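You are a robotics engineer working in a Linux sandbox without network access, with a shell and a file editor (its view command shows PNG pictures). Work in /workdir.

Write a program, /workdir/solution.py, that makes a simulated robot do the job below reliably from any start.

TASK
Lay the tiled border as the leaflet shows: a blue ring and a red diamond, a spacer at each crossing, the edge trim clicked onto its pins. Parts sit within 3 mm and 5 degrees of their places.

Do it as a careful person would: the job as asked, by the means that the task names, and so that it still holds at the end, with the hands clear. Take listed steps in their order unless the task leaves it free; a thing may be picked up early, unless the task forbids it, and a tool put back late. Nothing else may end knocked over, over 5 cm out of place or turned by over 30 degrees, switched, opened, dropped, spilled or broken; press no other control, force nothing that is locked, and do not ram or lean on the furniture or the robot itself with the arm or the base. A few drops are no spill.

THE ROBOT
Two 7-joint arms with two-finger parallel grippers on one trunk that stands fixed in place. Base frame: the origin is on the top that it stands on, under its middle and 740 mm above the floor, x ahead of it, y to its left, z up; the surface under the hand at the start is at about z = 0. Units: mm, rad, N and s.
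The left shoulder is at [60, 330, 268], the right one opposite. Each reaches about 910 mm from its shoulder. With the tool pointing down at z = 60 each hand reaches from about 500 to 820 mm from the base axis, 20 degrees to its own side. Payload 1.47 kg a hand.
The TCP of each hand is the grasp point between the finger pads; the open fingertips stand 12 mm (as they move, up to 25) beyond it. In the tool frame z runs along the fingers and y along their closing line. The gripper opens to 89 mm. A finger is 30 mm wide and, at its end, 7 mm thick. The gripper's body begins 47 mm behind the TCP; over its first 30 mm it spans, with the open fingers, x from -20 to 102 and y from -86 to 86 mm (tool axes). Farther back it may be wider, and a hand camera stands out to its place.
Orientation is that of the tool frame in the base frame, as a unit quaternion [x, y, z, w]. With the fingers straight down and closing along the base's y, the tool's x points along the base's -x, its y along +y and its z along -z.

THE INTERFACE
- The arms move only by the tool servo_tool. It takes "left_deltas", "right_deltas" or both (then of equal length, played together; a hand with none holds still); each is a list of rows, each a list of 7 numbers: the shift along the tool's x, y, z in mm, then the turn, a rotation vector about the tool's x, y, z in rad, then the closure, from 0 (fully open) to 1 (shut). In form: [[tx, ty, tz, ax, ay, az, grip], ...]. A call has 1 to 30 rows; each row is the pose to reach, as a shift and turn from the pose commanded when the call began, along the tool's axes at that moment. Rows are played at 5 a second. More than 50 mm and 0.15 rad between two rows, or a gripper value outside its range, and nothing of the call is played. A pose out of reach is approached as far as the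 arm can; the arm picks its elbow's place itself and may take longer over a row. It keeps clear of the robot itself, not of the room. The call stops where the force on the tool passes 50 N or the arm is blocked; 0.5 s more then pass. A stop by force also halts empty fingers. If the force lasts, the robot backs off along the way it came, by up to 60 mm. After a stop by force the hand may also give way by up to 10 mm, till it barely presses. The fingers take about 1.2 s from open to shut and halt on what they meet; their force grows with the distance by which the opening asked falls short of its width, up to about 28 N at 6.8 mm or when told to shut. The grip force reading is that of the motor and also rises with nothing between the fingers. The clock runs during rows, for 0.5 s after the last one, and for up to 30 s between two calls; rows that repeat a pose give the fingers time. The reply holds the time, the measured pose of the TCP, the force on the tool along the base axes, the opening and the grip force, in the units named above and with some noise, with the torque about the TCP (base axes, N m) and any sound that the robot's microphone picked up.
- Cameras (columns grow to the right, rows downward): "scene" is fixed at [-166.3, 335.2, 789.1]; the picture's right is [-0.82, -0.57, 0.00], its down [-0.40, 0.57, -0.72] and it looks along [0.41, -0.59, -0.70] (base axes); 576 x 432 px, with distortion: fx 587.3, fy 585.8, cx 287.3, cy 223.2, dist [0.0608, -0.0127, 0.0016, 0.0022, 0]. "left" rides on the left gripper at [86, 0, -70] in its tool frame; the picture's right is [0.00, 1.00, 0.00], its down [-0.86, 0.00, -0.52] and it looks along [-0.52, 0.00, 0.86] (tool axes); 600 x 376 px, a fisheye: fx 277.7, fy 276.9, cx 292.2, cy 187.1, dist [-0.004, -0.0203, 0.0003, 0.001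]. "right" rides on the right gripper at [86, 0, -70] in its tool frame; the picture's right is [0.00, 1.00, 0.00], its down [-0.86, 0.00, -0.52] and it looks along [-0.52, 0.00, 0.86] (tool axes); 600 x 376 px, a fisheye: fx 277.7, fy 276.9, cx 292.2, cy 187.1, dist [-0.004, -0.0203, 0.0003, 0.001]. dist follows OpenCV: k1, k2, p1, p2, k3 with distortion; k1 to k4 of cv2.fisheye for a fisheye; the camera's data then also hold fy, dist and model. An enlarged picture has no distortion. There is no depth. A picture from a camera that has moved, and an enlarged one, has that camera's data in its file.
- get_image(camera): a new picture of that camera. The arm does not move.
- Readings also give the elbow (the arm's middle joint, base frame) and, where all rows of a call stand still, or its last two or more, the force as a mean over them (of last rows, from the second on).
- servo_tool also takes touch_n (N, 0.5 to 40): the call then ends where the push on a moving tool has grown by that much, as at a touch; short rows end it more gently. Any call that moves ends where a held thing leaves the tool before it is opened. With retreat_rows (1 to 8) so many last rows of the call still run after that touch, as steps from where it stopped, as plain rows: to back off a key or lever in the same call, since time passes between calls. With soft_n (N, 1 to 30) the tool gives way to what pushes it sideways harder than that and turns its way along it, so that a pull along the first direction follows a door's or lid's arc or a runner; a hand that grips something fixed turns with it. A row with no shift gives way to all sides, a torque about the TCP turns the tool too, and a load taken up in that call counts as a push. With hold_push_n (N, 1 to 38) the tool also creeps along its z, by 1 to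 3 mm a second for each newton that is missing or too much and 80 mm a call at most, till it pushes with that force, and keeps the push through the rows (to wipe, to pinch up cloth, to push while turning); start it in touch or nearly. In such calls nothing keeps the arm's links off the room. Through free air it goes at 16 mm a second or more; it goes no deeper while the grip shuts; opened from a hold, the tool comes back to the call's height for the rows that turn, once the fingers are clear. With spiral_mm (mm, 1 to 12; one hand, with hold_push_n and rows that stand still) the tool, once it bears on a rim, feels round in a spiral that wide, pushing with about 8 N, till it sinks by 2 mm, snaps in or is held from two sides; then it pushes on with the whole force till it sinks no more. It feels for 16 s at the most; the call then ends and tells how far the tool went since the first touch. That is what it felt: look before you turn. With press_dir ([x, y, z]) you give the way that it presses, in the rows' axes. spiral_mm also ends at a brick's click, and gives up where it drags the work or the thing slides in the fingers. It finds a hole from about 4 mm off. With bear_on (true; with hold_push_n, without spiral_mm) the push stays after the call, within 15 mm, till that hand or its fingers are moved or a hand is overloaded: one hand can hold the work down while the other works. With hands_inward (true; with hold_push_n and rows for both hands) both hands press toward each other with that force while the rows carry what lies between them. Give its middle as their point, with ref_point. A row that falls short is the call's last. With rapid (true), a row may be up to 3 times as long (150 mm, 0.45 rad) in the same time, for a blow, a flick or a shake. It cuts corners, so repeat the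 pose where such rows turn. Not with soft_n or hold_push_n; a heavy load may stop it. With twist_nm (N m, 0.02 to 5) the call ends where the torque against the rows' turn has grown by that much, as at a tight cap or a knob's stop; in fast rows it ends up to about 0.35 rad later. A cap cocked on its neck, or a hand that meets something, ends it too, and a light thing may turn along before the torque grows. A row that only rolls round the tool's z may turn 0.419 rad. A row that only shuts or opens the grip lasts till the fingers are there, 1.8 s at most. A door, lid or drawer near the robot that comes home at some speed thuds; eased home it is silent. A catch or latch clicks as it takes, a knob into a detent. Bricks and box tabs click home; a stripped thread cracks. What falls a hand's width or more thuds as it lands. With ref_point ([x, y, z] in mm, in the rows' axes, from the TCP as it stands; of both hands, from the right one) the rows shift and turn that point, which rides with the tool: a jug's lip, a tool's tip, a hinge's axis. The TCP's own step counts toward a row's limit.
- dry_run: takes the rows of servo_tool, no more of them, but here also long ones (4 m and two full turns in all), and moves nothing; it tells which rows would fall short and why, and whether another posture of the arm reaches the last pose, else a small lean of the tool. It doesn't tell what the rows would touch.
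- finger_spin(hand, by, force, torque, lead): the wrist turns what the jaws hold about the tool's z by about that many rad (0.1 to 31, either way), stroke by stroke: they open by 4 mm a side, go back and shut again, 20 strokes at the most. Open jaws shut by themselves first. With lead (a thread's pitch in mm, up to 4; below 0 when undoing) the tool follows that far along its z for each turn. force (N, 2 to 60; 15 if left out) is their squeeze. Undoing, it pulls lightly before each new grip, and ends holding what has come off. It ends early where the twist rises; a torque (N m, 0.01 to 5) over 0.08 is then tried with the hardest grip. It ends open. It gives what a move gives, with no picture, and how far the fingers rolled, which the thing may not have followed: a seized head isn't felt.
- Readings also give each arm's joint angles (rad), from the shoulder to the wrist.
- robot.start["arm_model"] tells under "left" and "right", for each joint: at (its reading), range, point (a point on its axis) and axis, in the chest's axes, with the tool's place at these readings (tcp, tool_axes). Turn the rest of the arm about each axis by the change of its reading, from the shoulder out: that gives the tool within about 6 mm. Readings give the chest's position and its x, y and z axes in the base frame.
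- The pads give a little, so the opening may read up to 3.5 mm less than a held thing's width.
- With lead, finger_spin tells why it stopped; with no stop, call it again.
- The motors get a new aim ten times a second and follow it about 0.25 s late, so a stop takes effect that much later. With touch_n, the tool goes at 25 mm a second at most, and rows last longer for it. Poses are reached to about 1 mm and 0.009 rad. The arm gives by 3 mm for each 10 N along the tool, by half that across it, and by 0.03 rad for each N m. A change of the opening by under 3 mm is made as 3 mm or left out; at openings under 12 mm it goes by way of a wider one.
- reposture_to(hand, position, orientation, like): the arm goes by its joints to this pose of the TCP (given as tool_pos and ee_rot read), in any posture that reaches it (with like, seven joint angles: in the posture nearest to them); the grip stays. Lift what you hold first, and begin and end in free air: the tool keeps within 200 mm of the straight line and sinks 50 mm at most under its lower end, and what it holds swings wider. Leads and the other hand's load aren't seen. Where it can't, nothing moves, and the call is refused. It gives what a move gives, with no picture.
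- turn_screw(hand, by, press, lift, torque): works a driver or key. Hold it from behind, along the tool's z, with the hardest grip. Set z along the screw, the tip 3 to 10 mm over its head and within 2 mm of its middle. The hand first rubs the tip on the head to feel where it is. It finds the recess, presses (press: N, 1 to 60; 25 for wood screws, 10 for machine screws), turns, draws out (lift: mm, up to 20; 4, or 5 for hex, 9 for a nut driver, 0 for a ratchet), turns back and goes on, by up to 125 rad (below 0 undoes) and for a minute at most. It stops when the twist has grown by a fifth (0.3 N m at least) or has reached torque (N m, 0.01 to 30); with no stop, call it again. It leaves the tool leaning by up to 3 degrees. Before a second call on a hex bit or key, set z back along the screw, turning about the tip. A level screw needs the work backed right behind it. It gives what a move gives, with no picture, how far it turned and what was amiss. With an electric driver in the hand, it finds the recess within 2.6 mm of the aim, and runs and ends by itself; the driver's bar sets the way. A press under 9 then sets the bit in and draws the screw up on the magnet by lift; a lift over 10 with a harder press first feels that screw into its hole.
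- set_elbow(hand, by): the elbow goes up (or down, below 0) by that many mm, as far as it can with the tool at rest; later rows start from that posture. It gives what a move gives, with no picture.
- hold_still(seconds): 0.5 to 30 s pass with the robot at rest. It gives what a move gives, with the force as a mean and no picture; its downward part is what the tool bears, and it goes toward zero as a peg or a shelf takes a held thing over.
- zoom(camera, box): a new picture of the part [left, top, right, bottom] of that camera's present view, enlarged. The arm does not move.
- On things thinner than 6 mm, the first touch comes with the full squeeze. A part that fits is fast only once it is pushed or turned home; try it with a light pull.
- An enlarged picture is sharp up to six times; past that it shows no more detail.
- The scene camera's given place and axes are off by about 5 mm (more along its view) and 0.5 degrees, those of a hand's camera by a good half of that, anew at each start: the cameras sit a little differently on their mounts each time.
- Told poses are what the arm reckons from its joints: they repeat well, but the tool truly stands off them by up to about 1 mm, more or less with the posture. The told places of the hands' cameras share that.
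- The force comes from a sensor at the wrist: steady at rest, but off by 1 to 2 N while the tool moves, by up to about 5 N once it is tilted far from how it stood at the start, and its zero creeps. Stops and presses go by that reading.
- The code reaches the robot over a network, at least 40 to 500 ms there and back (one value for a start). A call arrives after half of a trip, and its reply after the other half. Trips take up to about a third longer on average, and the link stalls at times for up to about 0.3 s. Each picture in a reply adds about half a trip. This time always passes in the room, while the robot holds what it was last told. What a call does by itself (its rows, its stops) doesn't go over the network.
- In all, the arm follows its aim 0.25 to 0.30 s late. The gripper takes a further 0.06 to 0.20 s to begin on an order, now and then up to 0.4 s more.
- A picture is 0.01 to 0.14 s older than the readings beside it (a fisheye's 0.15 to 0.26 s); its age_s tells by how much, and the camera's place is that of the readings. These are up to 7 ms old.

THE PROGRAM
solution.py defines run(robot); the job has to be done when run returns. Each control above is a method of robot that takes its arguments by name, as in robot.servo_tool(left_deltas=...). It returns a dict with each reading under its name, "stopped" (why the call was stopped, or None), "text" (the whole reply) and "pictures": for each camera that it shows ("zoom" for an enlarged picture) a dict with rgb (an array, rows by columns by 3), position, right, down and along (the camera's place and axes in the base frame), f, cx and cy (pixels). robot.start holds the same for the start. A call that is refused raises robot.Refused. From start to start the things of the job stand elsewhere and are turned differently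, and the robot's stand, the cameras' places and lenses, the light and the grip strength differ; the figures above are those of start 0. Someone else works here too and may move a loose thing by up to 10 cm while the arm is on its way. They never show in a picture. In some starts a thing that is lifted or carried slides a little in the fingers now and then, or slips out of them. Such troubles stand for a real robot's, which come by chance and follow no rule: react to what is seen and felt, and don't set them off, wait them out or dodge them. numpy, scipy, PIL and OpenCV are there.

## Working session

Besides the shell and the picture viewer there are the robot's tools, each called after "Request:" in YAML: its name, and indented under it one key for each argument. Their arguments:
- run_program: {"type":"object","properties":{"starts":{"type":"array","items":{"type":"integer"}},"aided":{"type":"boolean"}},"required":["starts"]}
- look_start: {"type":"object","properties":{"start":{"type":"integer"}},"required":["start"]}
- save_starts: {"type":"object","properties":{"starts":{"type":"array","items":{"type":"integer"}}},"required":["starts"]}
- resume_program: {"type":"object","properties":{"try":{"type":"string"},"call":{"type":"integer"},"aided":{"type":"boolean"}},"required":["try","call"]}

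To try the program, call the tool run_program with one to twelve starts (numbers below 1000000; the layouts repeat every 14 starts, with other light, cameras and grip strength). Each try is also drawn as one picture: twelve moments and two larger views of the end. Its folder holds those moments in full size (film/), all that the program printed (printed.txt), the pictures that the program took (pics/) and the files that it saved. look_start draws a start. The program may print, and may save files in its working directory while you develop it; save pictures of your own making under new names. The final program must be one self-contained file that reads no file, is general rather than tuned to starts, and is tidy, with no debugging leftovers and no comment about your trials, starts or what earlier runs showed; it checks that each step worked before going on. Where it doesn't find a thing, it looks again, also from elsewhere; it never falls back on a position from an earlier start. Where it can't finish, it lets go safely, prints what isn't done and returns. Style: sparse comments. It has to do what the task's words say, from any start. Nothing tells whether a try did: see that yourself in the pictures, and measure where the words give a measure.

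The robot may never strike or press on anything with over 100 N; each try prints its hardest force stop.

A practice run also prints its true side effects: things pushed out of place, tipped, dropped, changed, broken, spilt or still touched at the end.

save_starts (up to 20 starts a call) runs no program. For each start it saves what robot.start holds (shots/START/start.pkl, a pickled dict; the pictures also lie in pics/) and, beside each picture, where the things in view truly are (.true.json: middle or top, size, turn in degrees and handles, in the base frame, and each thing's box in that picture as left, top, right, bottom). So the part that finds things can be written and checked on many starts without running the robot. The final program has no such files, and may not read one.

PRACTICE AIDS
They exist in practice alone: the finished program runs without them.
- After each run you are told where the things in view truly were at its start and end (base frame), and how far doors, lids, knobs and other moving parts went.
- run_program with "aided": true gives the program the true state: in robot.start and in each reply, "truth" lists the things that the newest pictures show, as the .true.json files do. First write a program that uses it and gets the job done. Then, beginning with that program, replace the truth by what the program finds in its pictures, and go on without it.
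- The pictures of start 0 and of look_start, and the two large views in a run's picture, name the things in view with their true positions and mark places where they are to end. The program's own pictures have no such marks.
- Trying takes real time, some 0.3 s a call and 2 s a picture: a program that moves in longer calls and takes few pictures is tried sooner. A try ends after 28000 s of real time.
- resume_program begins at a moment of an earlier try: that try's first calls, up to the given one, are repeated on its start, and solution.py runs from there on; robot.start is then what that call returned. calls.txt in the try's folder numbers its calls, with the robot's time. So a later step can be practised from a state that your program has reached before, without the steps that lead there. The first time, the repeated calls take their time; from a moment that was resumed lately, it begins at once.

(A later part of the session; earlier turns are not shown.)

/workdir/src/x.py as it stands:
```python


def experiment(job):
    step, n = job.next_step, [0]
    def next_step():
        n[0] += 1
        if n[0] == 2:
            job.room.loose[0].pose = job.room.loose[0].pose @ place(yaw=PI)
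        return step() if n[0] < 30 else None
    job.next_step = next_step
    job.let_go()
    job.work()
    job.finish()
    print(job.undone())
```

```bash
cd /workdir && ls && wc -l src/*.py src_v3/*.py && cat build.sh && cat src/d.py
```

```text
__pycache__
build.sh
pics
runs
shots
solution.py
src
src_v1
src_v2
src_v3
start0
tmp
   429 src/a.py
   283 src/b.py
   423 src/c.py
   769 src/d.py
     1 src/state.py
    28 src/w.py
    14 src/x.py
    24 src/y.py
    34 src/z.py
   392 src_v3/a.py
   237 src_v3/b.py
   383 src_v3/c.py
   720 src_v3/d.py
     1 src_v3/state.py
    21 src_v3/x.py
    21 src_v3/y.py
    34 src_v3/z.py
  3814 total
#!/bin/bash
cd /workdir
if [ "$1" = final ]; then cat src/[abcd].py | grep -v '#DEV' > solution.py
elif [ "$1" = exp ]; then cat src/[abcd].py src/z.py src/state.py src/y.py src/x.py > solution.py
elif [ "$1" = drop ]; then cat src/[abcd].py src/z.py src/w.py > solution.py
elif [ "$1" = expdrop ]; then cat src/[abcd].py src/z.py src/w.py src/state.py src/y.py src/x.py > solution.py
else cat src/[abcd].py src/z.py > solution.py; fi
python3 -m py_compile solution.py && wc -l solution.py


# ---------------------------------------------------------------- the job

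SLID_IN = ((1, 1), (1, 2))
ORDER = ([(0, column) for column in range(4)], [(1, 0), (1, 3)], SLID_IN)
COUNTS = {'blue': 4, 'red': 4, 'spacer': 3, 'trim': 1}
NUDGES = ((0, 0, 0), (-22, 30, 0.15), (10, -25, -0.1))


def colour(slot):
    return 'blue' if slot[1] > 1 else 'red'


class Job:
    def __init__(self, robot):
        self.robot = robot
        self.arms = [Arm(robot, 'right'), Arm(robot, 'left')]
        self.room = self.carrying = self.lost = None
        self.failed, self.crooked = collections.Counter(), set()
        self.searches, self.unsure, self.disturbed, self.clicked, self.inspected = 0, False, False, False, False

    # ------------------------------------------------------------ getting about

    def use(self, arm):
        """Parks the other arm, and first sets either right whose shoulder has wound up."""
        for other in sorted(self.arms, key=lambda other: other.parked):
            if not other.parked and (other is not arm or other.twisted):
                self.travel(other, PARKS[other.side])
                if other.twisted:
                    other.untwist()
                other.keep_elbow_up()
                other.parked = True

    def way_to(self, arm, pose, opening, then=(), tries=3):
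        """A clear way that the arm can follow, and from whose end it can go on."""
        ways = self.room.routes(arm, arm.aim, pose, opening)
        return next((way for way in itertools.islice(ways, tries) if arm.reaches([*way, *then])), None)

    def travel(self, arm, pose):
        free = self.room is None or min(arm.aim[2, 3], pose[2, 3]) > 230
        way = [pose] if free else self.way_to(arm, pose, 88.9 * (1 - arm.closure), tries=20)
        if way is None:
            raise Trouble(f'no clear way for the {arm.side} arm')
        arm.go(*way)

    def go_to_one(self, spots, opening, down=0, onto=None):
        """Brings an arm to the cheapest (cost, pose) that it reaches, and from which it can go down."""
        options = [(cost + 1.5 * arm.parked + max(0, 25 - ease) / 5 + abs(arm.unfold(pose) - arm.unfold(arm.aim))[3] / 4,
                    arm, pose) for arm in self.arms for cost, pose in spots
                   if (ease := min(arm.ease(pose), arm.ease(raised(pose, -down)))) > 0]
        for _, arm, pose in sorted(options, key=lambda o: o[0])[:30]:
            if self.room.room_for(arm, [pose] + [raised(pose, -down)] * bool(onto), opening, onto) > (0 if onto else 3):
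                self.use(arm)
                if way := self.way_to(arm, pose, max(opening, arm.opening), [raised(pose, -down)], 2):
                    arm.ask(opening)
                    arm.go(*way, rest=2)
                    return arm
        raise Trouble('a place is out of reach')

    # ------------------------------------------------------------ looking round

    def look_round(self, arm, nudge):
        self.use(arm)
        arm.ask(89)
        views = []
        for x, y, z, yaw in LOOKOUTS[arm.side]:
            self.travel(arm, place(x + nudge[0], y + nudge[1], z, yaw + nudge[2]))
            views.append(arm.look())
        return views

    def look_at_board(self, arm, board, yaws):
        self.use(arm)
        arm.ask(89)
        views = []
        for yaw in yaws:
            spots = (board @ place(x, y, 175, yaw) for x, y in ((0, 0), (0, 50), (20, 90), (0, 130)))
            self.travel(arm, next((pose for pose in spots if arm.ease(pose) > 40), board @ place(0, 170, 175, yaw)))
            views.append(arm.look(apply(board, lattice((-88, -133, BED), (78, 133, BED), 40))))
        return views

    def explore(self):
        """Finds the board and the parts, and from three sides of the board how each camera sits."""
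        views, board, nudge = [], None, NUDGES[self.searches % 3]
        self.searches += 1
        for arm in self.arms[::-1]:
            own = self.look_round(arm, nudge)
            learn_tint(arm.camera, own)
            views += own
            board = find_board(views) if board is None else board
            if board is not None:
                board = calibrate(arm.camera, self.look_at_board(arm, board, (-PI / 2, PI, PI / 2)), board)
            note('board', arm.side, None if board is None else show(board), arm.camera.mount * (1, 1, 1, 57, 57, 57))  #DEV
        if board is None or not all(arm.camera.mount.any() for arm in self.arms):
            raise Trouble('the board was not found')
        self.take_stock(views, board)

    def take_stock(self, views, board):
        laid = self.room.laid if self.room else {}
        bed = (board, *np.array(BOARD_BOXES[0], float))
        bare, table = table_map(views)
        covered = table & ~bare & ~footprint(bed, 14)
        allowed = table & (standing(covered, board[0, 3]) < 100) & ~footprint(bed, 2)
        parts = find_tiles(views, allowed) + find_spacers(views, allowed)
        for part in parts:
            allowed &= ~footprint(part.box(), 2)
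        if 'trim' not in laid:
            parts += find_trim(views, allowed)
        tents = standing(covered, board[0, 3]) > 100
        tents = cv2.dilate(tents.astype(np.uint8), np.ones((37, 1), np.uint8)) > 0
        for part in parts:
            covered &= ~(footprint(part.box(), 4) | footprint(part.box(), 20) & ~tents)
        covered = without_specks(covered, 4, 250)
        self.room = Room(board, standing(covered, board[0, 3]), table & ~covered)
        self.room.loose, self.room.laid = parts, laid
        note('stock', ' '.join(f'{p.kind[0]}({p.pose[0, 3]:.0f},{p.pose[1, 3]:.0f})' for p in parts))  #DEV

    def search(self):
        """Looks over the whole table again, and over the board for what is missing then."""
        nudge = NUDGES[self.searches % 3]
        self.searches += 1
        arms = sorted(self.arms, key=lambda arm: arm.parked)
        self.take_stock([view for arm in arms for view in self.look_round(arm, nudge)], self.room.board)
        self.unsure, views = False, None
        for kind, count in COUNTS.items():
            if sum(part.kind == kind for part in self.room.parts) < count:
                views = views or self.look_at_board(self.arms[0], self.room.board, (PI / 2, -PI / 2))
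                self.retrieve(views, Part(kind, self.room.board))

    def look_for_lost(self):
        """Looks from two sides at where a part was last; then from two others, and more widely."""
        lost, self.lost, self.unsure = self.lost, None, True
        (x, y), taken = lost.pose[:2, 3], []
        spots = [(np.hypot(*off) / 25, k * PI / 4, off) for off in lattice((-80, -80), (80, 80), 40) for k in range(8)]
        for size, z in ((170 if lost.kind == 'trim' else 125, 160), (200, 190)):
            views = []
            for gap in (0.5, 2):
                arm = self.go_to_one([(cost + 3 * any(abs(wrap(yaw - other)) < 0.9 for other in taken),
                                       place(*off + (x, y), z, yaw))
                                      for cost, yaw, off in spots if not taken or abs(wrap(yaw - taken[-1])) > gap], 89)
                views.append(arm.look(lattice((x - size, y - size, 15), (x + size, y + size, 15), 50)))
                taken.append(heading(arm.aim))
            if self.retrieve(views, lost):
                self.unsure = False
                return

    def retrieve(self, views, last):
        room = self.room
        part = find_lost(views, last, room.parts)
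        if part is None:
            return False
        pose = part.pose
        if part.kind == 'trim':
            fall = (pose[:2, 3] - last.pose[:2, 3]) * (1 if last.up == 'top' else -1)
            pose = pose @ place(yaw=PI * (pose[:2, 0] @ (last.pose[:2, 0] if last.up == 'side' else fall) < 0))
            part.lay(pose, 'back' if (last.up, part.up) == ('back', 'top') else part.up)
        if lean(pose) < 0.15 and pose[2, 3] < part.height + 3.5 - 15 * lean(pose):
            part.pose = levelled(pose, part.height)
        for ground in (0, BED, FACE) if lean(pose) > 1.6 else ():
            if abs(sunk := ground + 8.6 - apply(pose, DISC)[2]) < 2.5:
                part.pose = raised(pose, sunk)
        self.disturbed |= room.near_board(part)
        if part.up != 'top' or (slot := self.slot_of(part)) is None:
            room.loose.append(part)
        elif part.kind in TILES:
            part.pose, room.laid[slot] = levelled(pose, FACE), part
            self.crooked.add(slot)
        else:
            room.laid[slot] = part
            part.pose = self.proper(slot)
        return True

    def slot_of(self, part):
        """The free slot that a part lies in, or into which a tile can be slid."""
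        if part.kind in TILES:
            slots = [slot for slot in itertools.product((0, 1), range(4)) if colour(slot) == part.kind]
            period, slack = 2 * PI, (13, 13, 2, 0.3, 0.05)
        elif part.kind == 'spacer':
            slots, period, slack = range(3), PI / 2, (2.5, 2.5, 2.5, 0.1, 0.1)
        else:
            slots, period, slack = ['trim'], PI, (2.5, 2.5, 9, 0.03, 0.15)
        for slot in slots:
            miss = inv(self.proper(slot)) @ part.pose
            if slot not in self.room.laid and (abs(np.r_[miss[:3, 3], wrap(heading(miss), period), lean(miss)]) < slack).all():
                return slot
        return None

    def lose(self, part, why):
        room = self.room
        room.loose = [other for other in room.loose if other is not part]
        room.laid = {slot: other for slot, other in room.laid.items() if other is not part}
        self.lost = part
        raise Trouble(why)

    def align(self, view, centre, subject=None):
        """Sets a view of the board right by the board and by the tiles that lie on it."""
        room = self.room
        others = [part for part in room.laid.values() if part is not subject]
        in_way = [part.box(1.5) for part in [subject, *others] if part and (part is subject or part.kind not in TILES)]
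        tiles = [part for part in others if part.kind in TILES and apart(part.pose, centre) < 130]
        things = [(view, board_edges(apply(inv(room.board), view.eye)), in_way + [part.box(0.6) for part in others])]
        things += [(view, TILES[tile.kind], in_way) for tile in tiles]
        frame = place(*centre[:2, 3], FACE)
        poses = [room.board] + [tile.pose for tile in tiles]
        x, found = refine(things, lambda x: [frame @ motion(x) @ inv(frame) @ T for T in poses],
                          (0.8, 0.8, 0.5, 0.001, 0.001, 0.002), (2.5, 1.5, 0.8, 0.6))
        if sum(share * count for share, count in found) > 40:
            view.shift = frame @ inv(motion(x)) @ inv(frame) @ view.shift
        note('   study', apply(view.shift, frame[:3, 3]) - frame[:3, 3], ' '.join(f'{s:.2f}/{n}' for s, n in found))  #DEV
        keep(view, [(t[1], T, t[2]) for t, T in zip(things, poses)])  #DEV
        for tile, (share, count) in zip(tiles, found[1:]):
            if count > 80 and share < 0.9 and subject is not None and apart(tile.pose, centre) < 90:
                pose, better = fit([view], tile, tile.pose, (1, 1, 0, 0, 0, 0.02), (2.5, 1.2, 0.6), in_way)
                note('   moved?', show(inv(room.board) @ tile.pose), show(inv(room.board) @ pose), f'{share:.2f} {better:.2f}')  #DEV
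                if better > max(share + 0.1, 0.85):
                    tile.pose = pose

    def study(self, arm, subject, extent):
        """A close view of a part on or over the board."""
        board = self.room.board
        middle = apply(inv(board), subject.pose[:3, 3])
        lo, hi = np.maximum(middle[:2] - extent, (-88, -122)), np.minimum(middle[:2] + extent, (66, 122))
        view = arm.look(apply(board, lattice((*lo, FACE - 4), (*hi, FACE - 4), 20)))
        view.shift = arm.shift
        self.align(view, subject.pose, subject)
        arm.shift = view.shift
        return view

    def inspect(self):
        """Measures all that has been laid, from both ends of the board."""
        room, arm = self.room, self.arms[0]
        views = self.look_at_board(arm, room.board, (PI / 2, -PI / 2)[::1 if heading(arm.aim) > 0 else -1])
        for view in views:
            self.align(view, room.board)
        for slot, part in [item for item in room.laid.items() if item[0] != 'trim' or self.clicked]:
            boxes = [other.box() for other in room.laid.values()
                     if other is not part and (other.kind == 'spacer' or part.kind == 'spacer')]
            spread = (2, 2, 0, 0, 0, 0.04) if part.kind in TILES else (1, 1, 2, 0.02, 0.02, 0.01)
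            pose, share = best_fit(views, part, [part.pose, self.proper(slot)], spread, (4, 2.5, 1.5, 0.8), boxes)
            miss = inv(self.proper(slot)) @ pose
            note('  inspect', slot, show(miss), f'{share:.2f}')  #DEV
            for view in views: keep(view, [(part.edges(view), pose, boxes)])  #DEV
            if share < 0.45 or part.kind not in TILES and np.linalg.norm(miss[:3, 3]) > 4:
                self.lose(part, f'a {part.kind} part has left its place')
            if part.kind in TILES:
                part.pose = pose
        final = self.clicked
        for slot, part in room.laid.items():
            if part.kind in TILES and not (self.close(slot, 2.2, 0.06) if final else self.straight(slot, 3)):
                self.crooked.add(slot)
        self.disturbed, self.inspected = False, final and not self.crooked

    # ------------------------------------------------------------ fetching

    def way_with(self, plan, start, before=(), tries=3):
        """A way with the part from `start` to above its goal; `before` leads the arm to `start`."""
        arm = plan.arm
        lifted = raised(start, max(12, FACE + 7 - plan.part.lowest(start @ inv(plan.grip))))
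        for way in itertools.islice(self.room.routes(arm, lifted, plan.hover, plan.width, plan), tries):
            if arm.reaches([*before, start, lifted, *way, plan.goal @ plan.grip]):
                return [lifted] + way
        return None

    def workable(self, plan):
        self.use(plan.arm)
< truncated lines 306-518 >
...    return
        arm, (row, column) = plan.arm, plan.slot
        inward = (column == 0) - (column == 3)
        for gap in (2.2, 3.5, 5):
            off_rails = self.on_board(-gap * (row == 0), inward * (1.6 if (row, column + inward) in self.room.laid else gap))
            pose = self.in_hand(plan, (90, 85))
            arm.go_exactly(self.correction(arm, pose, off_rails @ plan.goal) @ arm.aim)
            drop = pose[2, 3] - FACE
            went = arm.lower(drop + 3, 3.5, 3)
            note('  down', round(went, 1), 'of', round(drop, 1))  #DEV
            if went > drop - 3.5:
                break
            arm.go_exactly(raised(arm.aim, went + 2))
        else:
            self.disturbed = True
            raise Trouble('a tile does not go down')
        pose = self.in_hand(plan, (90, 85), FACE)
        arm.hop_to(levelled(plan.goal, 0) @ inv(levelled(pose, 0)) @ arm.pose, 0.25, 0.3)
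        self.release(plan, plan.goal)
        self.crooked.add(plan.slot)
        self.true_up(plan.slot, arm)

    def close(self, slot, shift, turn):
        miss = inv(self.slot_pose(slot)) @ self.room.laid[slot].pose
        return np.linalg.norm(miss[:2, 3]) < shift and abs(heading(miss)) < turn

    def straight(self, slot, tries):
        """Whether a tile lies well enough to leave room for the spacers."""
        slits = min(self.crossing(k)[1].min() for k in range(3) if slot[1] - k in (0, 1))
        note('    slits', slot, round(slits, 2))  #DEV
        return (self.close(slot, 0.25 + 0.07 * tries, 0.006 + 0.0015 * tries)
                or self.close(slot, 1.2, 0.025) and slits > (2.9, 2.65)[slot[0]] - 0.05 * tries)

    def true_up(self, slot, arm=None):
        """Checks a laid tile and slides it to its place with the fingertips on its face."""
        tile, lag, last = self.room.laid[slot], 0.55, None
        arm = arm or self.go_to_one([(0, place(*tile.pose[:2, 3], 98, k * PI / 2)) for k in range(4)], 22, 46)
        for tries in range(9):
            arm.go(at_height(arm.aim, max(arm.aim[2, 3], 75)), place(*tile.pose[:2, 3], 98, heading(arm.aim)), rest=2)
            view, goal = self.study(arm, tile, (90, 85)), self.slot_pose(slot)
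            spacers = [part.box(1) for part in self.room.laid.values() if part.kind == 'spacer']
            pose, share = best_fit([view], tile, [tile.pose, goal if last is None else last],
                                   (2, 2, 0.1, 0.002, 0.002, 0.03), (4, 2.5, 1.5, 0.7, 0.5), spacers)
            keep(view, [(TILES[tile.kind], pose, ())])  #DEV
            if share < 0.6:
                self.lose(tile, 'a tile does not lie flat in its place')
            tile.pose = levelled(pose, FACE)
            miss, turn = goal[:2, 3] - pose[:2, 3], wrap(heading(goal) - heading(pose))
            note('  tile', slot, 'off', -miss, round(-np.degrees(turn), 2), f'{share:.2f}')  #DEV
            if self.straight(slot, tries) or (spacers or tries > 6) and tries > 1 and self.close(slot, 2, 0.05):
                return self.crooked.remove(slot)
            if last is not None and apart(last, pose) < 0.15:
                lag += 0.3
            arm.ask(22)
            arm.go_exactly(at_height(arm.aim, 70), place(*pose[:2, 3], FACE + fingertip(22) + 3, heading(arm.aim)))
            arm.lower(6, 2.5, 1.5)
            turn = (turn + 0.008 * np.sign(turn)) * (abs(turn) > 0.005)
            length = np.linalg.norm(miss)
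            miss *= (length > 0.2) * (1 + (lag + 0.04 * length) / max(length, 0.2))
            pressed, aim = raised(arm.aim, -1.1), place(*miss, -1.7) @ swivelled(arm.aim, turn)
            arm.move(pressed, pressed, aim, aim, aim, raised(aim, 6), step=3, rest=0)
            last, tile.pose = tile.pose, goal
        raise Trouble('a tile could not be set straight')

    # ------------------------------------------------------------ spacers

    def crossing(self, k):
        """The middle of the free cross between four tiles, and the widths of its two slits."""
        room = self.room
        frame = room.board @ place(0, CROSSINGS[k])
        lo, hi = np.full(2, -9.0), np.full(2, 9.0)
        for slot in itertools.product((0, 1), (k, k + 1)):
            pose = inv(frame) @ (room.laid[slot].pose if slot in room.laid else self.slot_pose(slot))
            pose = place(*pose[:2, 3], 0, wrap(heading(pose), PI / 2))
            side = np.sign(pose[:2, 3])
            near = apply(pose, np.c_[-side * np.array([[25, 25], [25, 15], [15, 25]]), np.zeros(3)])
            for axis in (0, 1):
                edge = near[[0, axis + 1], axis]
                if side[axis] > 0:
                    hi[axis] = min(hi[axis], *edge)
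                else:
                    lo[axis] = max(lo[axis], *edge)
        return frame @ place(*(lo + hi) / 2, FACE + 16.5), hi - lo

    def set_spacer(self):
        room = self.room
        plan = self.fetch([(k, 'spacer', self.crossing(k)[0] @ place(yaw=turn * PI / 2), 0.0)
                           for k in range(3) if k not in room.laid for turn in range(4)])
        if plan is None:
            return
        arm, foot = plan.arm, place(z=-25.5)
        for tries, offset in enumerate(((0, 0), (0, 0), (0, 0), (0, 0.4), (0, -0.4), (0.4, 0), (-0.4, 0))):
            pose = self.in_hand(plan, (48, 48))
            middle, slits = self.crossing(plan.slot)
            plan.goal = place(*middle[:3, 3], heading(plan.goal))
            move = self.correction(arm, pose @ foot, place(*offset) @ plan.goal @ foot)
            goal = move @ arm.pose
            arm.go_exactly(move @ arm.aim)
            arm.hop_to(goal, 0.3)
            drop = (move @ pose)[2, 3] + arm.aim[2, 3] - goal[2, 3] - plan.goal[2, 3]
            went = arm.lower(drop + 3.5, 3, 1.3)
            if went < drop - 3 and tries:
                went += arm.lower(drop + 3.5 - went, 8, 1.3)
            note('  down', round(went, 1), 'of', round(drop, 1), 'slits', slits)  #DEV
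            if went > drop - 2:
                break
            arm.go_exactly(raised(arm.aim, went + 12 - drop))
        else:
            self.disturbed = True
            raise Trouble('a spacer does not go in')
        self.release(plan, plan.goal)
        arm.go(raised(arm.aim, 45), rest=2)
        view = self.study(arm, plan.part, (48, 48))
        tiles = [part.box() for part in room.laid.values() if part.kind in TILES]
        pose, share = fit([view], plan.part, plan.goal, (0.5, 0.5, 2, 0.03, 0.03, 0.03), (2, 1, 0.6), tiles)
        note('  spacer', show(inv(room.board) @ pose), f'{share:.2f}')  #DEV
        keep(view, [(plan.part.edges(view), pose, tiles)])  #DEV
        if share < 0.5 or pose[2, 3] > plan.goal[2, 3] + 2.5:
            self.lose(plan.part, 'a spacer does not sit in its crossing')

    # ------------------------------------------------------------ trim

    def lay_trim(self):
        seat, low = self.proper('trim'), DEPTHS['trim'] + 0.9
        plan = self.fetch([('trim', 'trim', raised(seat, low), 0.0)])
        if plan is None:
            return
        arm = plan.arm
        for _ in range(4):
            pose = self.in_hand(plan, (50, 125))
            move, down = self.correction(arm, pose, seat), pose[2, 3] - 16 - 24.5
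            over, goal = move @ arm.aim, move @ arm.pose
            arm.go_exactly(self.on_board(-2, 0) @ over)
            if arm.lower(down, 4, 3) > down - 1.5 and self.onto_pins(arm, raised(over, -down), goal):
                break
            arm.go_exactly(over)
        else:
            raise Trouble('the trim does not find its pins')
        self.release(plan, seat)
        arm.go(raised(arm.aim, 50))

    def onto_pins(self, arm, start, goal):
        """Lowers the held trim till the inner finger is just above the tiles."""
        arm.go(start, step=3)
        arm.hop_to(goal, 0.3)
        left = lambda: (arm.shift @ arm.pose)[2, 3] - fingertip(14) - FACE - 0.7
        arm.lower(left(), 4, 1.5)
        note('  down, left', round(left(), 1), show(arm.pose), arm.force)  #DEV
        for radius in (1.2, 1.8):
            if left() > 0.8 or arm.force[2] > 1:
                arm.wiggle(min(left() + 0.3, 2.5), radius)
                note('  wiggle, left', round(left(), 1), show(arm.pose), arm.force)  #DEV
        return left() < 1.2

    def press_trim(self):
        seat, trim = self.proper('trim'), self.room.laid['trim']
        spots = [(abs(y) / 20, seat @ place(0, y, fingertip(0) + 46, yaw))
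                 for y in (0, 20, -20, 40, -40, 60, -60) for yaw in (PI / 2, -PI / 2)]
        arm = self.go_to_one(spots, 0, 54)
        view, snaps = self.study(arm, trim, (50, 125)), arm.snaps
        guesses = [raised(seat, z) @ motion(np.array([0, 0, 0, tilt, 0, 0])) for z, tilt in ((1.5, 0), (4, .04), (4, -.04), (8, 0))]
        pose, share = best_fit([view], trim, guesses, (0.7, 0.7, 1, 0.01, 0.005, 0.005), (2, 1, 0.6))
        note('  trim', show(inv(seat) @ pose), f'{share:.2f}')  #DEV
        keep(view, [(trim.edges(view), pose, ())])  #DEV
        if share < 0.5:
            self.lose(trim, 'the trim does not lie on its pins')
        above = inv(arm.shift) @ raised(arm.aim, -32)
        for radius in (1.3, 1.8, 2.4, None):
            arm.go_exactly(above)
            top = 14 - arm.lower(18, 3, 2)
            note('  touch', round(top, 1))  #DEV
            if not -3 < top < 11.5:
                self.lose(trim, 'the trim does not lie on its pins')
            if top < 2.6 or radius is None:
                break
            arm.wiggle(2, radius)
        for force in (18, 28, 38, None):
            if force:
                arm.play([arm.aim] * 8, hold_push_n=force, soft_n=3)
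            else:
                arm.play([raised(arm.aim, -z) for z in (1.3, 2.6, 2.6, 2.6)])
            note('  press', force, show(arm.pose), arm.force, brief(arm.reply))  #DEV
            if arm.snaps > snaps:
                break
        arm.play([arm.aim] * 6, hold_push_n=2)
        note('  eased', show(arm.pose), arm.force)  #DEV
        arm.move(raised(arm.aim, 30), step=10)
        arm.go(raised(above, 55))
        self.clicked = any(arm.snaps for arm in self.arms)
        if not self.clicked:
            self.failed['press'] += 1
            if self.failed['press'] % 2 == 0:
                self.unseat(trim, top < 1)
            raise Trouble('the trim does not click')

    def unseat(self, trim, flush):
        """Lifts one end of the trim, past the tiles, onto the top of its pin. A trim that went all the
        way down without a click is upside down, which its looks don't tell."""
        seat = self.proper('trim')
        spots = [(0, seat @ place(0, 121.3 * side, fingertip(14) - 6.3 + 45, side * turn))
                 for side in (1, -1) for turn in (PI / 2, -PI / 2)]
        arm = self.go_to_one(spots, 20, 45)
        self.study(arm, trim, (50, 125))
        low = inv(arm.shift) @ raised(arm.aim, -45)
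        arm.go_exactly(raised(low, 12))
        arm.hop_to(raised(low, 12), 0.3)
        if arm.lower(12, 4, 2) > 9.5:
            arm.grip(0)
            arm.go(raised(arm.aim, 15), self.on_board(-4.5, 0) @ raised(arm.aim, 15), step=3)
            arm.lower(5, 3, 1.5)
            note('  unseat', show(arm.pose), arm.opening)  #DEV
            arm.grip(20)
        trim.lay(raised(seat, 5), 'back' if flush else 'top')
        self.lose(trim, 'the trim has to be laid anew')

    # ------------------------------------------------------------ the whole

    def let_go(self):
        """Sets down what is still held, on a free spot if it can, and lifts the open hands clear."""
        plan = self.carrying
        if plan:
            arm, part = plan.arm, plan.part
            part.pose = arm.wake @ inv(plan.grip)
            arm.play([arm.aim] * 3)
            if arm.opening > plan.width - 4:
                self.failed[plan.key] += 0.7
                part.pose = arm.pose @ inv(plan.grip)
                for aside in itertools.islice(self.room.side_plans(arm, part, plan.grip, False, lambda _: True), 4):
                    if way := self.way_with(aside, arm.aim):
                        if arm.move(way[0], step=12) and arm.move(*way[1:]):
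                            arm.move(raised(aside.goal @ aside.grip, 30))
                        break
                if arm.opening > plan.width - 4:
                    arm.lower(70, 3.5, 3)
                part.pose = arm.pose @ inv(plan.grip)
            self.carrying, self.lost = None, part
        for arm in self.arms:
            if not arm.parked and arm.aim[2, 3] < 110:
                if arm.closure == 1:
                    arm.grip(min(arm.opening + 8, 89))
                arm.move(at_height(arm.aim, 120), step=15)

    def next_step(self):
        room = self.room
        if room is None:
            return self.explore
        self.crooked &= set(room.laid)
        steps = [(self.lost, self.look_for_lost), (self.unsure, self.search),
                 (any(not part.grounded for part in room.loose), lambda: self.fetch([])),
                 (self.disturbed, self.inspect), (self.crooked, lambda: self.true_up(min(self.crooked))),
                 (self.open_slots(), self.lay_tile), (any(k not in room.laid for k in range(3)), self.set_spacer),
                 ('trim' not in room.laid, self.lay_trim), (not self.clicked, self.press_trim),
                 (not self.inspected, self.inspect)]
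        return next((step for due, step in steps if due), None)

    def undone(self):
        laid = self.room.laid if self.room else {}
        tiles = sum(isinstance(slot, tuple) and slot not in self.crooked for slot in laid)
        spacers = sum(k in laid for k in range(3))
        return [text for text, due in ((f'{8 - tiles} tiles', tiles < 8), (f'{3 - spacers} spacers', spacers < 3),
                                       ('the trim', not self.clicked), ('the last check', not self.inspected)) if due]

    def work(self):
        """Takes step after step till all is done, or till too many in a row bring no progress."""
        troubles = (Trouble, self.robot.Refused, ValueError, cv2.error)
        best = idle = 0
        while (step := self.next_step()) and idle < 36:
            try:
                step()
            except troubles as trouble:
                note('TROUBLE', trouble, '' if isinstance(trouble, Trouble) else traceback.format_exc())  #DEV
                print('Setback:', trouble)
                with contextlib.suppress(*troubles):
                    self.let_go()
            done = len(self.room.laid) if self.room else 0
            best, idle = max(best, done), 0 if done > best else idle + 1 + 2 * (step in (self.explore, self.search))

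    def finish(self):
        self.let_go()
        for arm in self.arms:
            arm.ask(89)
        self.use(None)


def run(robot):
    job = Job(robot)
    try:
        job.work()
    finally:
        with contextlib.suppress(Trouble, robot.Refused):
            job.finish()
        print('Not done: ' + ', '.join(job.undone()) if job.undone() else 'The border is laid.')
```

```bash
cd /workdir && sed -n 262,482p src/d.py
```

```text
        return None

    def workable(self, plan):
        self.use(plan.arm)
        there = self.way_to(plan.arm, plan.above(70), plan.wide, [plan.pick], 2)
        return there and self.way_with(plan, plan.pick, there)

    def choose(self, wishes):
        """A plan that lays a part, or else one that brings a part to where it can be got at."""
        room = self.room
        due = [part for part in room.loose if any(part.kind == wish[1] for wish in wishes)]
        strays = [part for part in room.loose if not (part.ready if part in due else part.grounded)]
        wanted = strays or due
        if not wanted:
            self.unsure = True
            raise Trouble('a part was not found')
        options = []
        for arm in () if strays else self.arms:
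            plans = [(cost + 4 * self.failed[plan.key] + 1.5 * arm.parked, plan)
                     for cost, plan in room.direct_plans(arm, wanted, wishes) if self.failed[plan.key] < 2]
            options.append(sorted(plans, key=lambda p: p[0])[:6])
        for plans in sorted(filter(None, options), key=lambda plans: plans[0][0]):
            for _, plan in plans:
                if self.workable(plan):
                    return plan

        def suits(part):
            if part not in wanted:
                return all(part.gap(other) > 65 for other in wanted)
            if strays:
                return any(room.holds(arm, part, True) for arm in self.arms)
            return any(cost < 2.5 for arm in self.arms for cost, _ in room.direct_plans(arm, [part], wishes))

        gaps = [(min(part.gap(other) for other in wanted), part) for part in room.loose if part not in wanted]
        for parts in [wanted] + [[part] for gap, part in sorted(gaps, key=lambda g: g[0]) if gap < 60]:
            holds = [(cost + 1.5 * arm.parked + 3 * self.failed[Plan(arm, part, grip).key], arm, part, grip, fits)
                     for arm in self.arms for part in parts for cost, grip, fits in room.holds(arm, part, False)[:10]]
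            for _, arm, part, grip, fits in sorted(holds, key=lambda h: h[0])[:20]:
                if self.failed[Plan(arm, part, grip).key] < 2:
                    for plan in itertools.islice(room.side_plans(arm, part, grip, fits, suits), 4 if strays else 2):
                        if self.workable(plan):
                            return plan
        self.failed['reach'] += 1
        if self.failed['reach'] % 2:
            self.unsure = True
            raise Trouble('a part is out of reach')
        return self.drag(wanted[0])

    def drag(self, part):
        """Draws a part that the jaws can't get round toward free space, with the fingertips on it."""
        points, (x, y, z) = apply(part.pose, lattice(part.lo, part.hi, 9)), part.middle
        points[:, 2] = z
        shift = max(ring(24, 0, 12), key=lambda s: sum(self.room.room_at(points + s * k, part) for k in (0.3, 0.6, 1)))
        z += (9 if part.toppled else part.height / 2) + fingertip(0) + 35
        spots = [place(x, y, z, k * PI / 4) @ pitched(pitch) for k in range(8) for pitch in (0, 0.25, -0.25)]
        spots = [(9 * lean(pose), place(*pose[:2, 2] * fingertip(0)) @ pose) for pose in spots]
        arm = self.go_to_one(spots, 0, 33, part)
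        note('  drag', part.kind, show(part.pose), shift)  #DEV
        arm.lower(42, 3, 3)
        self.disturbed |= self.room.near_board(part)
        arm.move(raised(arm.aim, -0.7), place(*shift[:2], -0.7) @ arm.aim, step=3, touch_n=8)
        self.lose(part, 'a part had to be drawn clear')

    def spot(self, arm, part):
        """Measures a loose part from close by."""
        view = arm.look(None if part.kind == 'trim' else part.pose[:3, 3] + lattice((-42, -42, -8), (42, 42, -8), 21))
        guesses, spread, reaches = [part.pose], (4, 4, 0, 0, 0, 0.05), (6, 4, 2, 1, 0.8)
        if not part.grounded:
            spread, reaches = (1.5, 1.5, 0 if part.toppled else 1, 0.03, 0.03, 0.03), (3, 2, 1, 0.8)
        elif part.kind == 'spacer':
            guesses = [part.pose @ place(yaw=k * PI / 8) for k in (0, 2, 1, -1)]
            spread, reaches = (3, 3, 0, 0, 0, 0.2), (5, 3, 1.5, 0.7)
        pose, share = best_fit([view], part, guesses, spread, reaches, axes=np.eye(4), enough=0.95,
                               on_table=part.grounded)
        note('  spot', part.kind, show(pose), f'{share:.2f} moved {apart(pose, part.pose):.1f}')  #DEV
        keep(view, [(part.edges(view, part.grounded), pose, ())])  #DEV
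        if share < 0.55:
            self.lose(part, 'a part is not where it was')
        part.pose = pose

    def fetch(self, wishes):
        """Brings a part to just above a wished place; None where one was only put aside."""
        for _ in range(4):
            plan = self.choose(wishes)
            arm, part, planned = plan.arm, plan.part, plan.pick
            note('plan', arm.side, part.kind, show(part.pose), 'pick', show(plan.pick), '->', plan.slot, show(plan.goal))  #DEV
            arm.ask(plan.wide)
            self.travel(arm, plan.above(70))
            arm.keep_elbow_up()
            self.spot(arm, part)
            if apart(planned, plan.pick) > 6 or abs(wrap(heading(planned) - heading(plan.pick))) > 0.15:
                continue
            way = self.way_with(plan, plan.pick)
            if way and self.room.room_for(arm, [plan.pick], plan.wide, part) > 0.3:
                self.take(plan, way)
                return self.put_down(plan) if plan.slot is None else plan
        raise Trouble('a part could not be got at')

    def take(self, plan, way):
        arm, part = plan.arm, plan.part
        self.failed[plan.key] += 1
        arm.go_exactly(plan.above(24))
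        short = 24 - arm.lower(24, 5, 4.8, plan.up)
        if short > (2 if part.grounded else 5):
            self.lose(part, 'the fingers met something')
        if short > 2:
            plan.grip = inv(part.pose) @ arm.aim
        arm.grip(0)
        note('  grip', arm.opening, arm.reply[arm.side + '_grip_force'])  #DEV
        if not -3.5 < arm.opening - plan.width < (5.5 if part.toppled else 2):
            self.lose(part, 'the grip missed')
        self.carrying = plan
        self.room.loose.remove(part)
        arm.go(way[0], step=12, rest=0)
        arm.go_exactly(*way[1:])
        self.check_hold(plan)
        self.failed[plan.key] -= 0.7

    def check_hold(self, plan):
        if plan.arm.opening < plan.width - 4:
            raise Trouble('a part slipped from the fingers')

    def release(self, plan, pose):
        self.check_hold(plan)
        self.carrying, plan.part.pose = None, pose
        if plan.slot is None:
            self.room.loose.append(plan.part)
        else:
            self.room.laid[plan.slot] = plan.part
        rolled = abs(plan.arm.aim[2, 1]) > 0.5
        plan.arm.grip(plan.width + 3 if rolled else plan.wide if plan.slot is None else plan.width + 6)

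    def put_down(self, plan):
        arm, put = plan.arm, plan.goal @ plan.grip
        arm.go(raised(put, 28))
        went = arm.lower(32, 3.5, 3)
        self.check_hold(plan)
        if went < 17:
            self.room.bare &= ~footprint((plan.goal, plan.part.lo, plan.part.hi), 10)
            self.unsure = True
            raise Trouble('something lay on the spot')
        self.release(plan, plan.goal)
        if lean(plan.goal) > 0.3:
            plan.part.lay(*settled(plan.part, plan.goal))
            self.lost = self.room.loose.pop()
            arm.go(place(*20 * arm.aim[:3, 2]) @ arm.aim, step=5)
        arm.go(raised(arm.aim, 60))

    def in_hand(self, plan, extent, top=None):
        """Where the held part is; `top` is the height of its top where it bears on something."""
        arm, part = plan.arm, plan.part
        self.check_hold(plan)
        part.pose = arm.shift @ arm.pose @ inv(plan.grip)
        view = self.study(arm, part, extent)
        hand = view.shift @ arm.pose
        pad = hand @ place(z=3 - fingertip(plan.width))
        spread = np.array([3, 0.7, 0.6, 0.005, 0.06, 0.15 if part.kind == 'spacer' else 0.01])
        slides = sorted(itertools.product((0, 5, -5, 10, -10), (0, -1.5, -3.5), (0, 0.1, -0.1, 0.25, -0.25)),
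                        key=lambda s: abs(s[0]) + abs(s[1]) + 30 * abs(s[2]))
        guesses = [pad @ place(x, 0, z) @ pitched(pitch) @ inv(pad) @ hand @ inv(plan.grip) for x, z, pitch in slides]
        view.camera.margin = 1.0 if part.kind == 'spacer' else -3.5
        pose, share = best_fit([view], part, guesses[:12], spread, (3, 2, 1, 0.5, 0.5), axes=hand, enough=0.9)
        if share < 0.75:
            pose, share = best_fit([view], part, guesses, spread, (3, 2, 1, 0.5, 0.5), axes=hand)
        if top is not None and lean(pose) < 0.04 and abs(pose[2, 3] - top) < 3:
            ray = pose[:3, 3] - view.eye
            pose = place(*ray * (top - pose[2, 3]) / ray[2]) @ pose
            pose, share = fit([view], part, pose, spread * (1, 1, 0.12, 1, 1, 1), (1.5, 1, 0.5, 0.5), axes=hand)
        view.camera.margin = 1.2
        note('  held', show(inv(self.room.board) @ pose), f'{share:.2f} slid', show(inv(hand) @ pose @ plan.grip))  #DEV
        keep(view, [(part.edges(view), pose, ())])  #DEV
        if share < 0.55 or lean(pose) > 0.22:
            raise Trouble('a part has shifted in the fingers')
        part.pose, plan.grip = pose, inv(pose) @ hand
        return pose

    def correction(self, arm, pose, goal):
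        """The motion that takes a held part over its goal at its present height, and upright if it can."""
        goal = at_height(goal, pose[2, 3])
        if lean(pose) < 0.025 or not arm.reaches([goal @ inv(pose) @ arm.aim]):
            pose = levelled(pose, pose[2, 3])
        return goal @ inv(pose)

    def on_board(self, x, y):
        return self.room.board @ place(x, y) @ inv(self.room.board)

    def proper(self, slot):
        """The pose in which a laid part belongs."""
        if isinstance(slot, tuple):
            return self.slot_pose(slot)
        pose = self.room.board @ (place(-59.5, 0, FACE) if slot == 'trim' else place(0, CROSSINGS[slot], FACE + 16.5))
        if slot != 'trim' and slot in self.room.laid:
            pose = pose @ place(yaw=round(heading(inv(pose) @ self.room.laid[slot].pose) / (PI / 2)) * PI / 2)
        return pose

    # ------------------------------------------------------------ tiles

    def slot_pose(self, slot):
        """Each motif's corner points to its crossing; a front tile lines up with the one behind it."""
        room, (row, column) = self.room, slot
        x, y = ROWS[row], COLUMNS[column]
        if row and (0, column) in room.laid:
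            y = np.clip((inv(room.board) @ room.laid[0, column].pose)[1, 3], max(y - 0.4, -79.9), min(y + 0.4, 79.9))
        return room.board @ place(x, y, FACE, np.arctan2(1 if column % 2 == 0 else -1, -np.sign(x)) - PI / 4)

    def open_slots(self):
        """(slot, colour, pose) of the tiles whose turn it is."""
        for slots in ORDER:
            if slots := [slot for slot in slots if slot not in self.room.laid]:
                return [(slot, colour(slot), self.slot_pose(slot)) for slot in slots]
        return []

    def lay_tile(self):
        plan = self.fetch([(slot, kind, self.on_board(-9.5 * (slot in SLID_IN), 0) @ goal, 0.5 * (slot[1] in (1, 2)))
                           for slot, kind, goal in self.open_slots()])
        if plan is None:
            return
        arm, (row, column) = plan.arm, plan.slot
        inward = (column == 0) - (column == 3)
        for gap in (2.2, 3.5, 5):
            off_rails = self.on_board(-gap * (row == 0), inward * (1.6 if (row, column + inward) in self.room.laid else gap))
```

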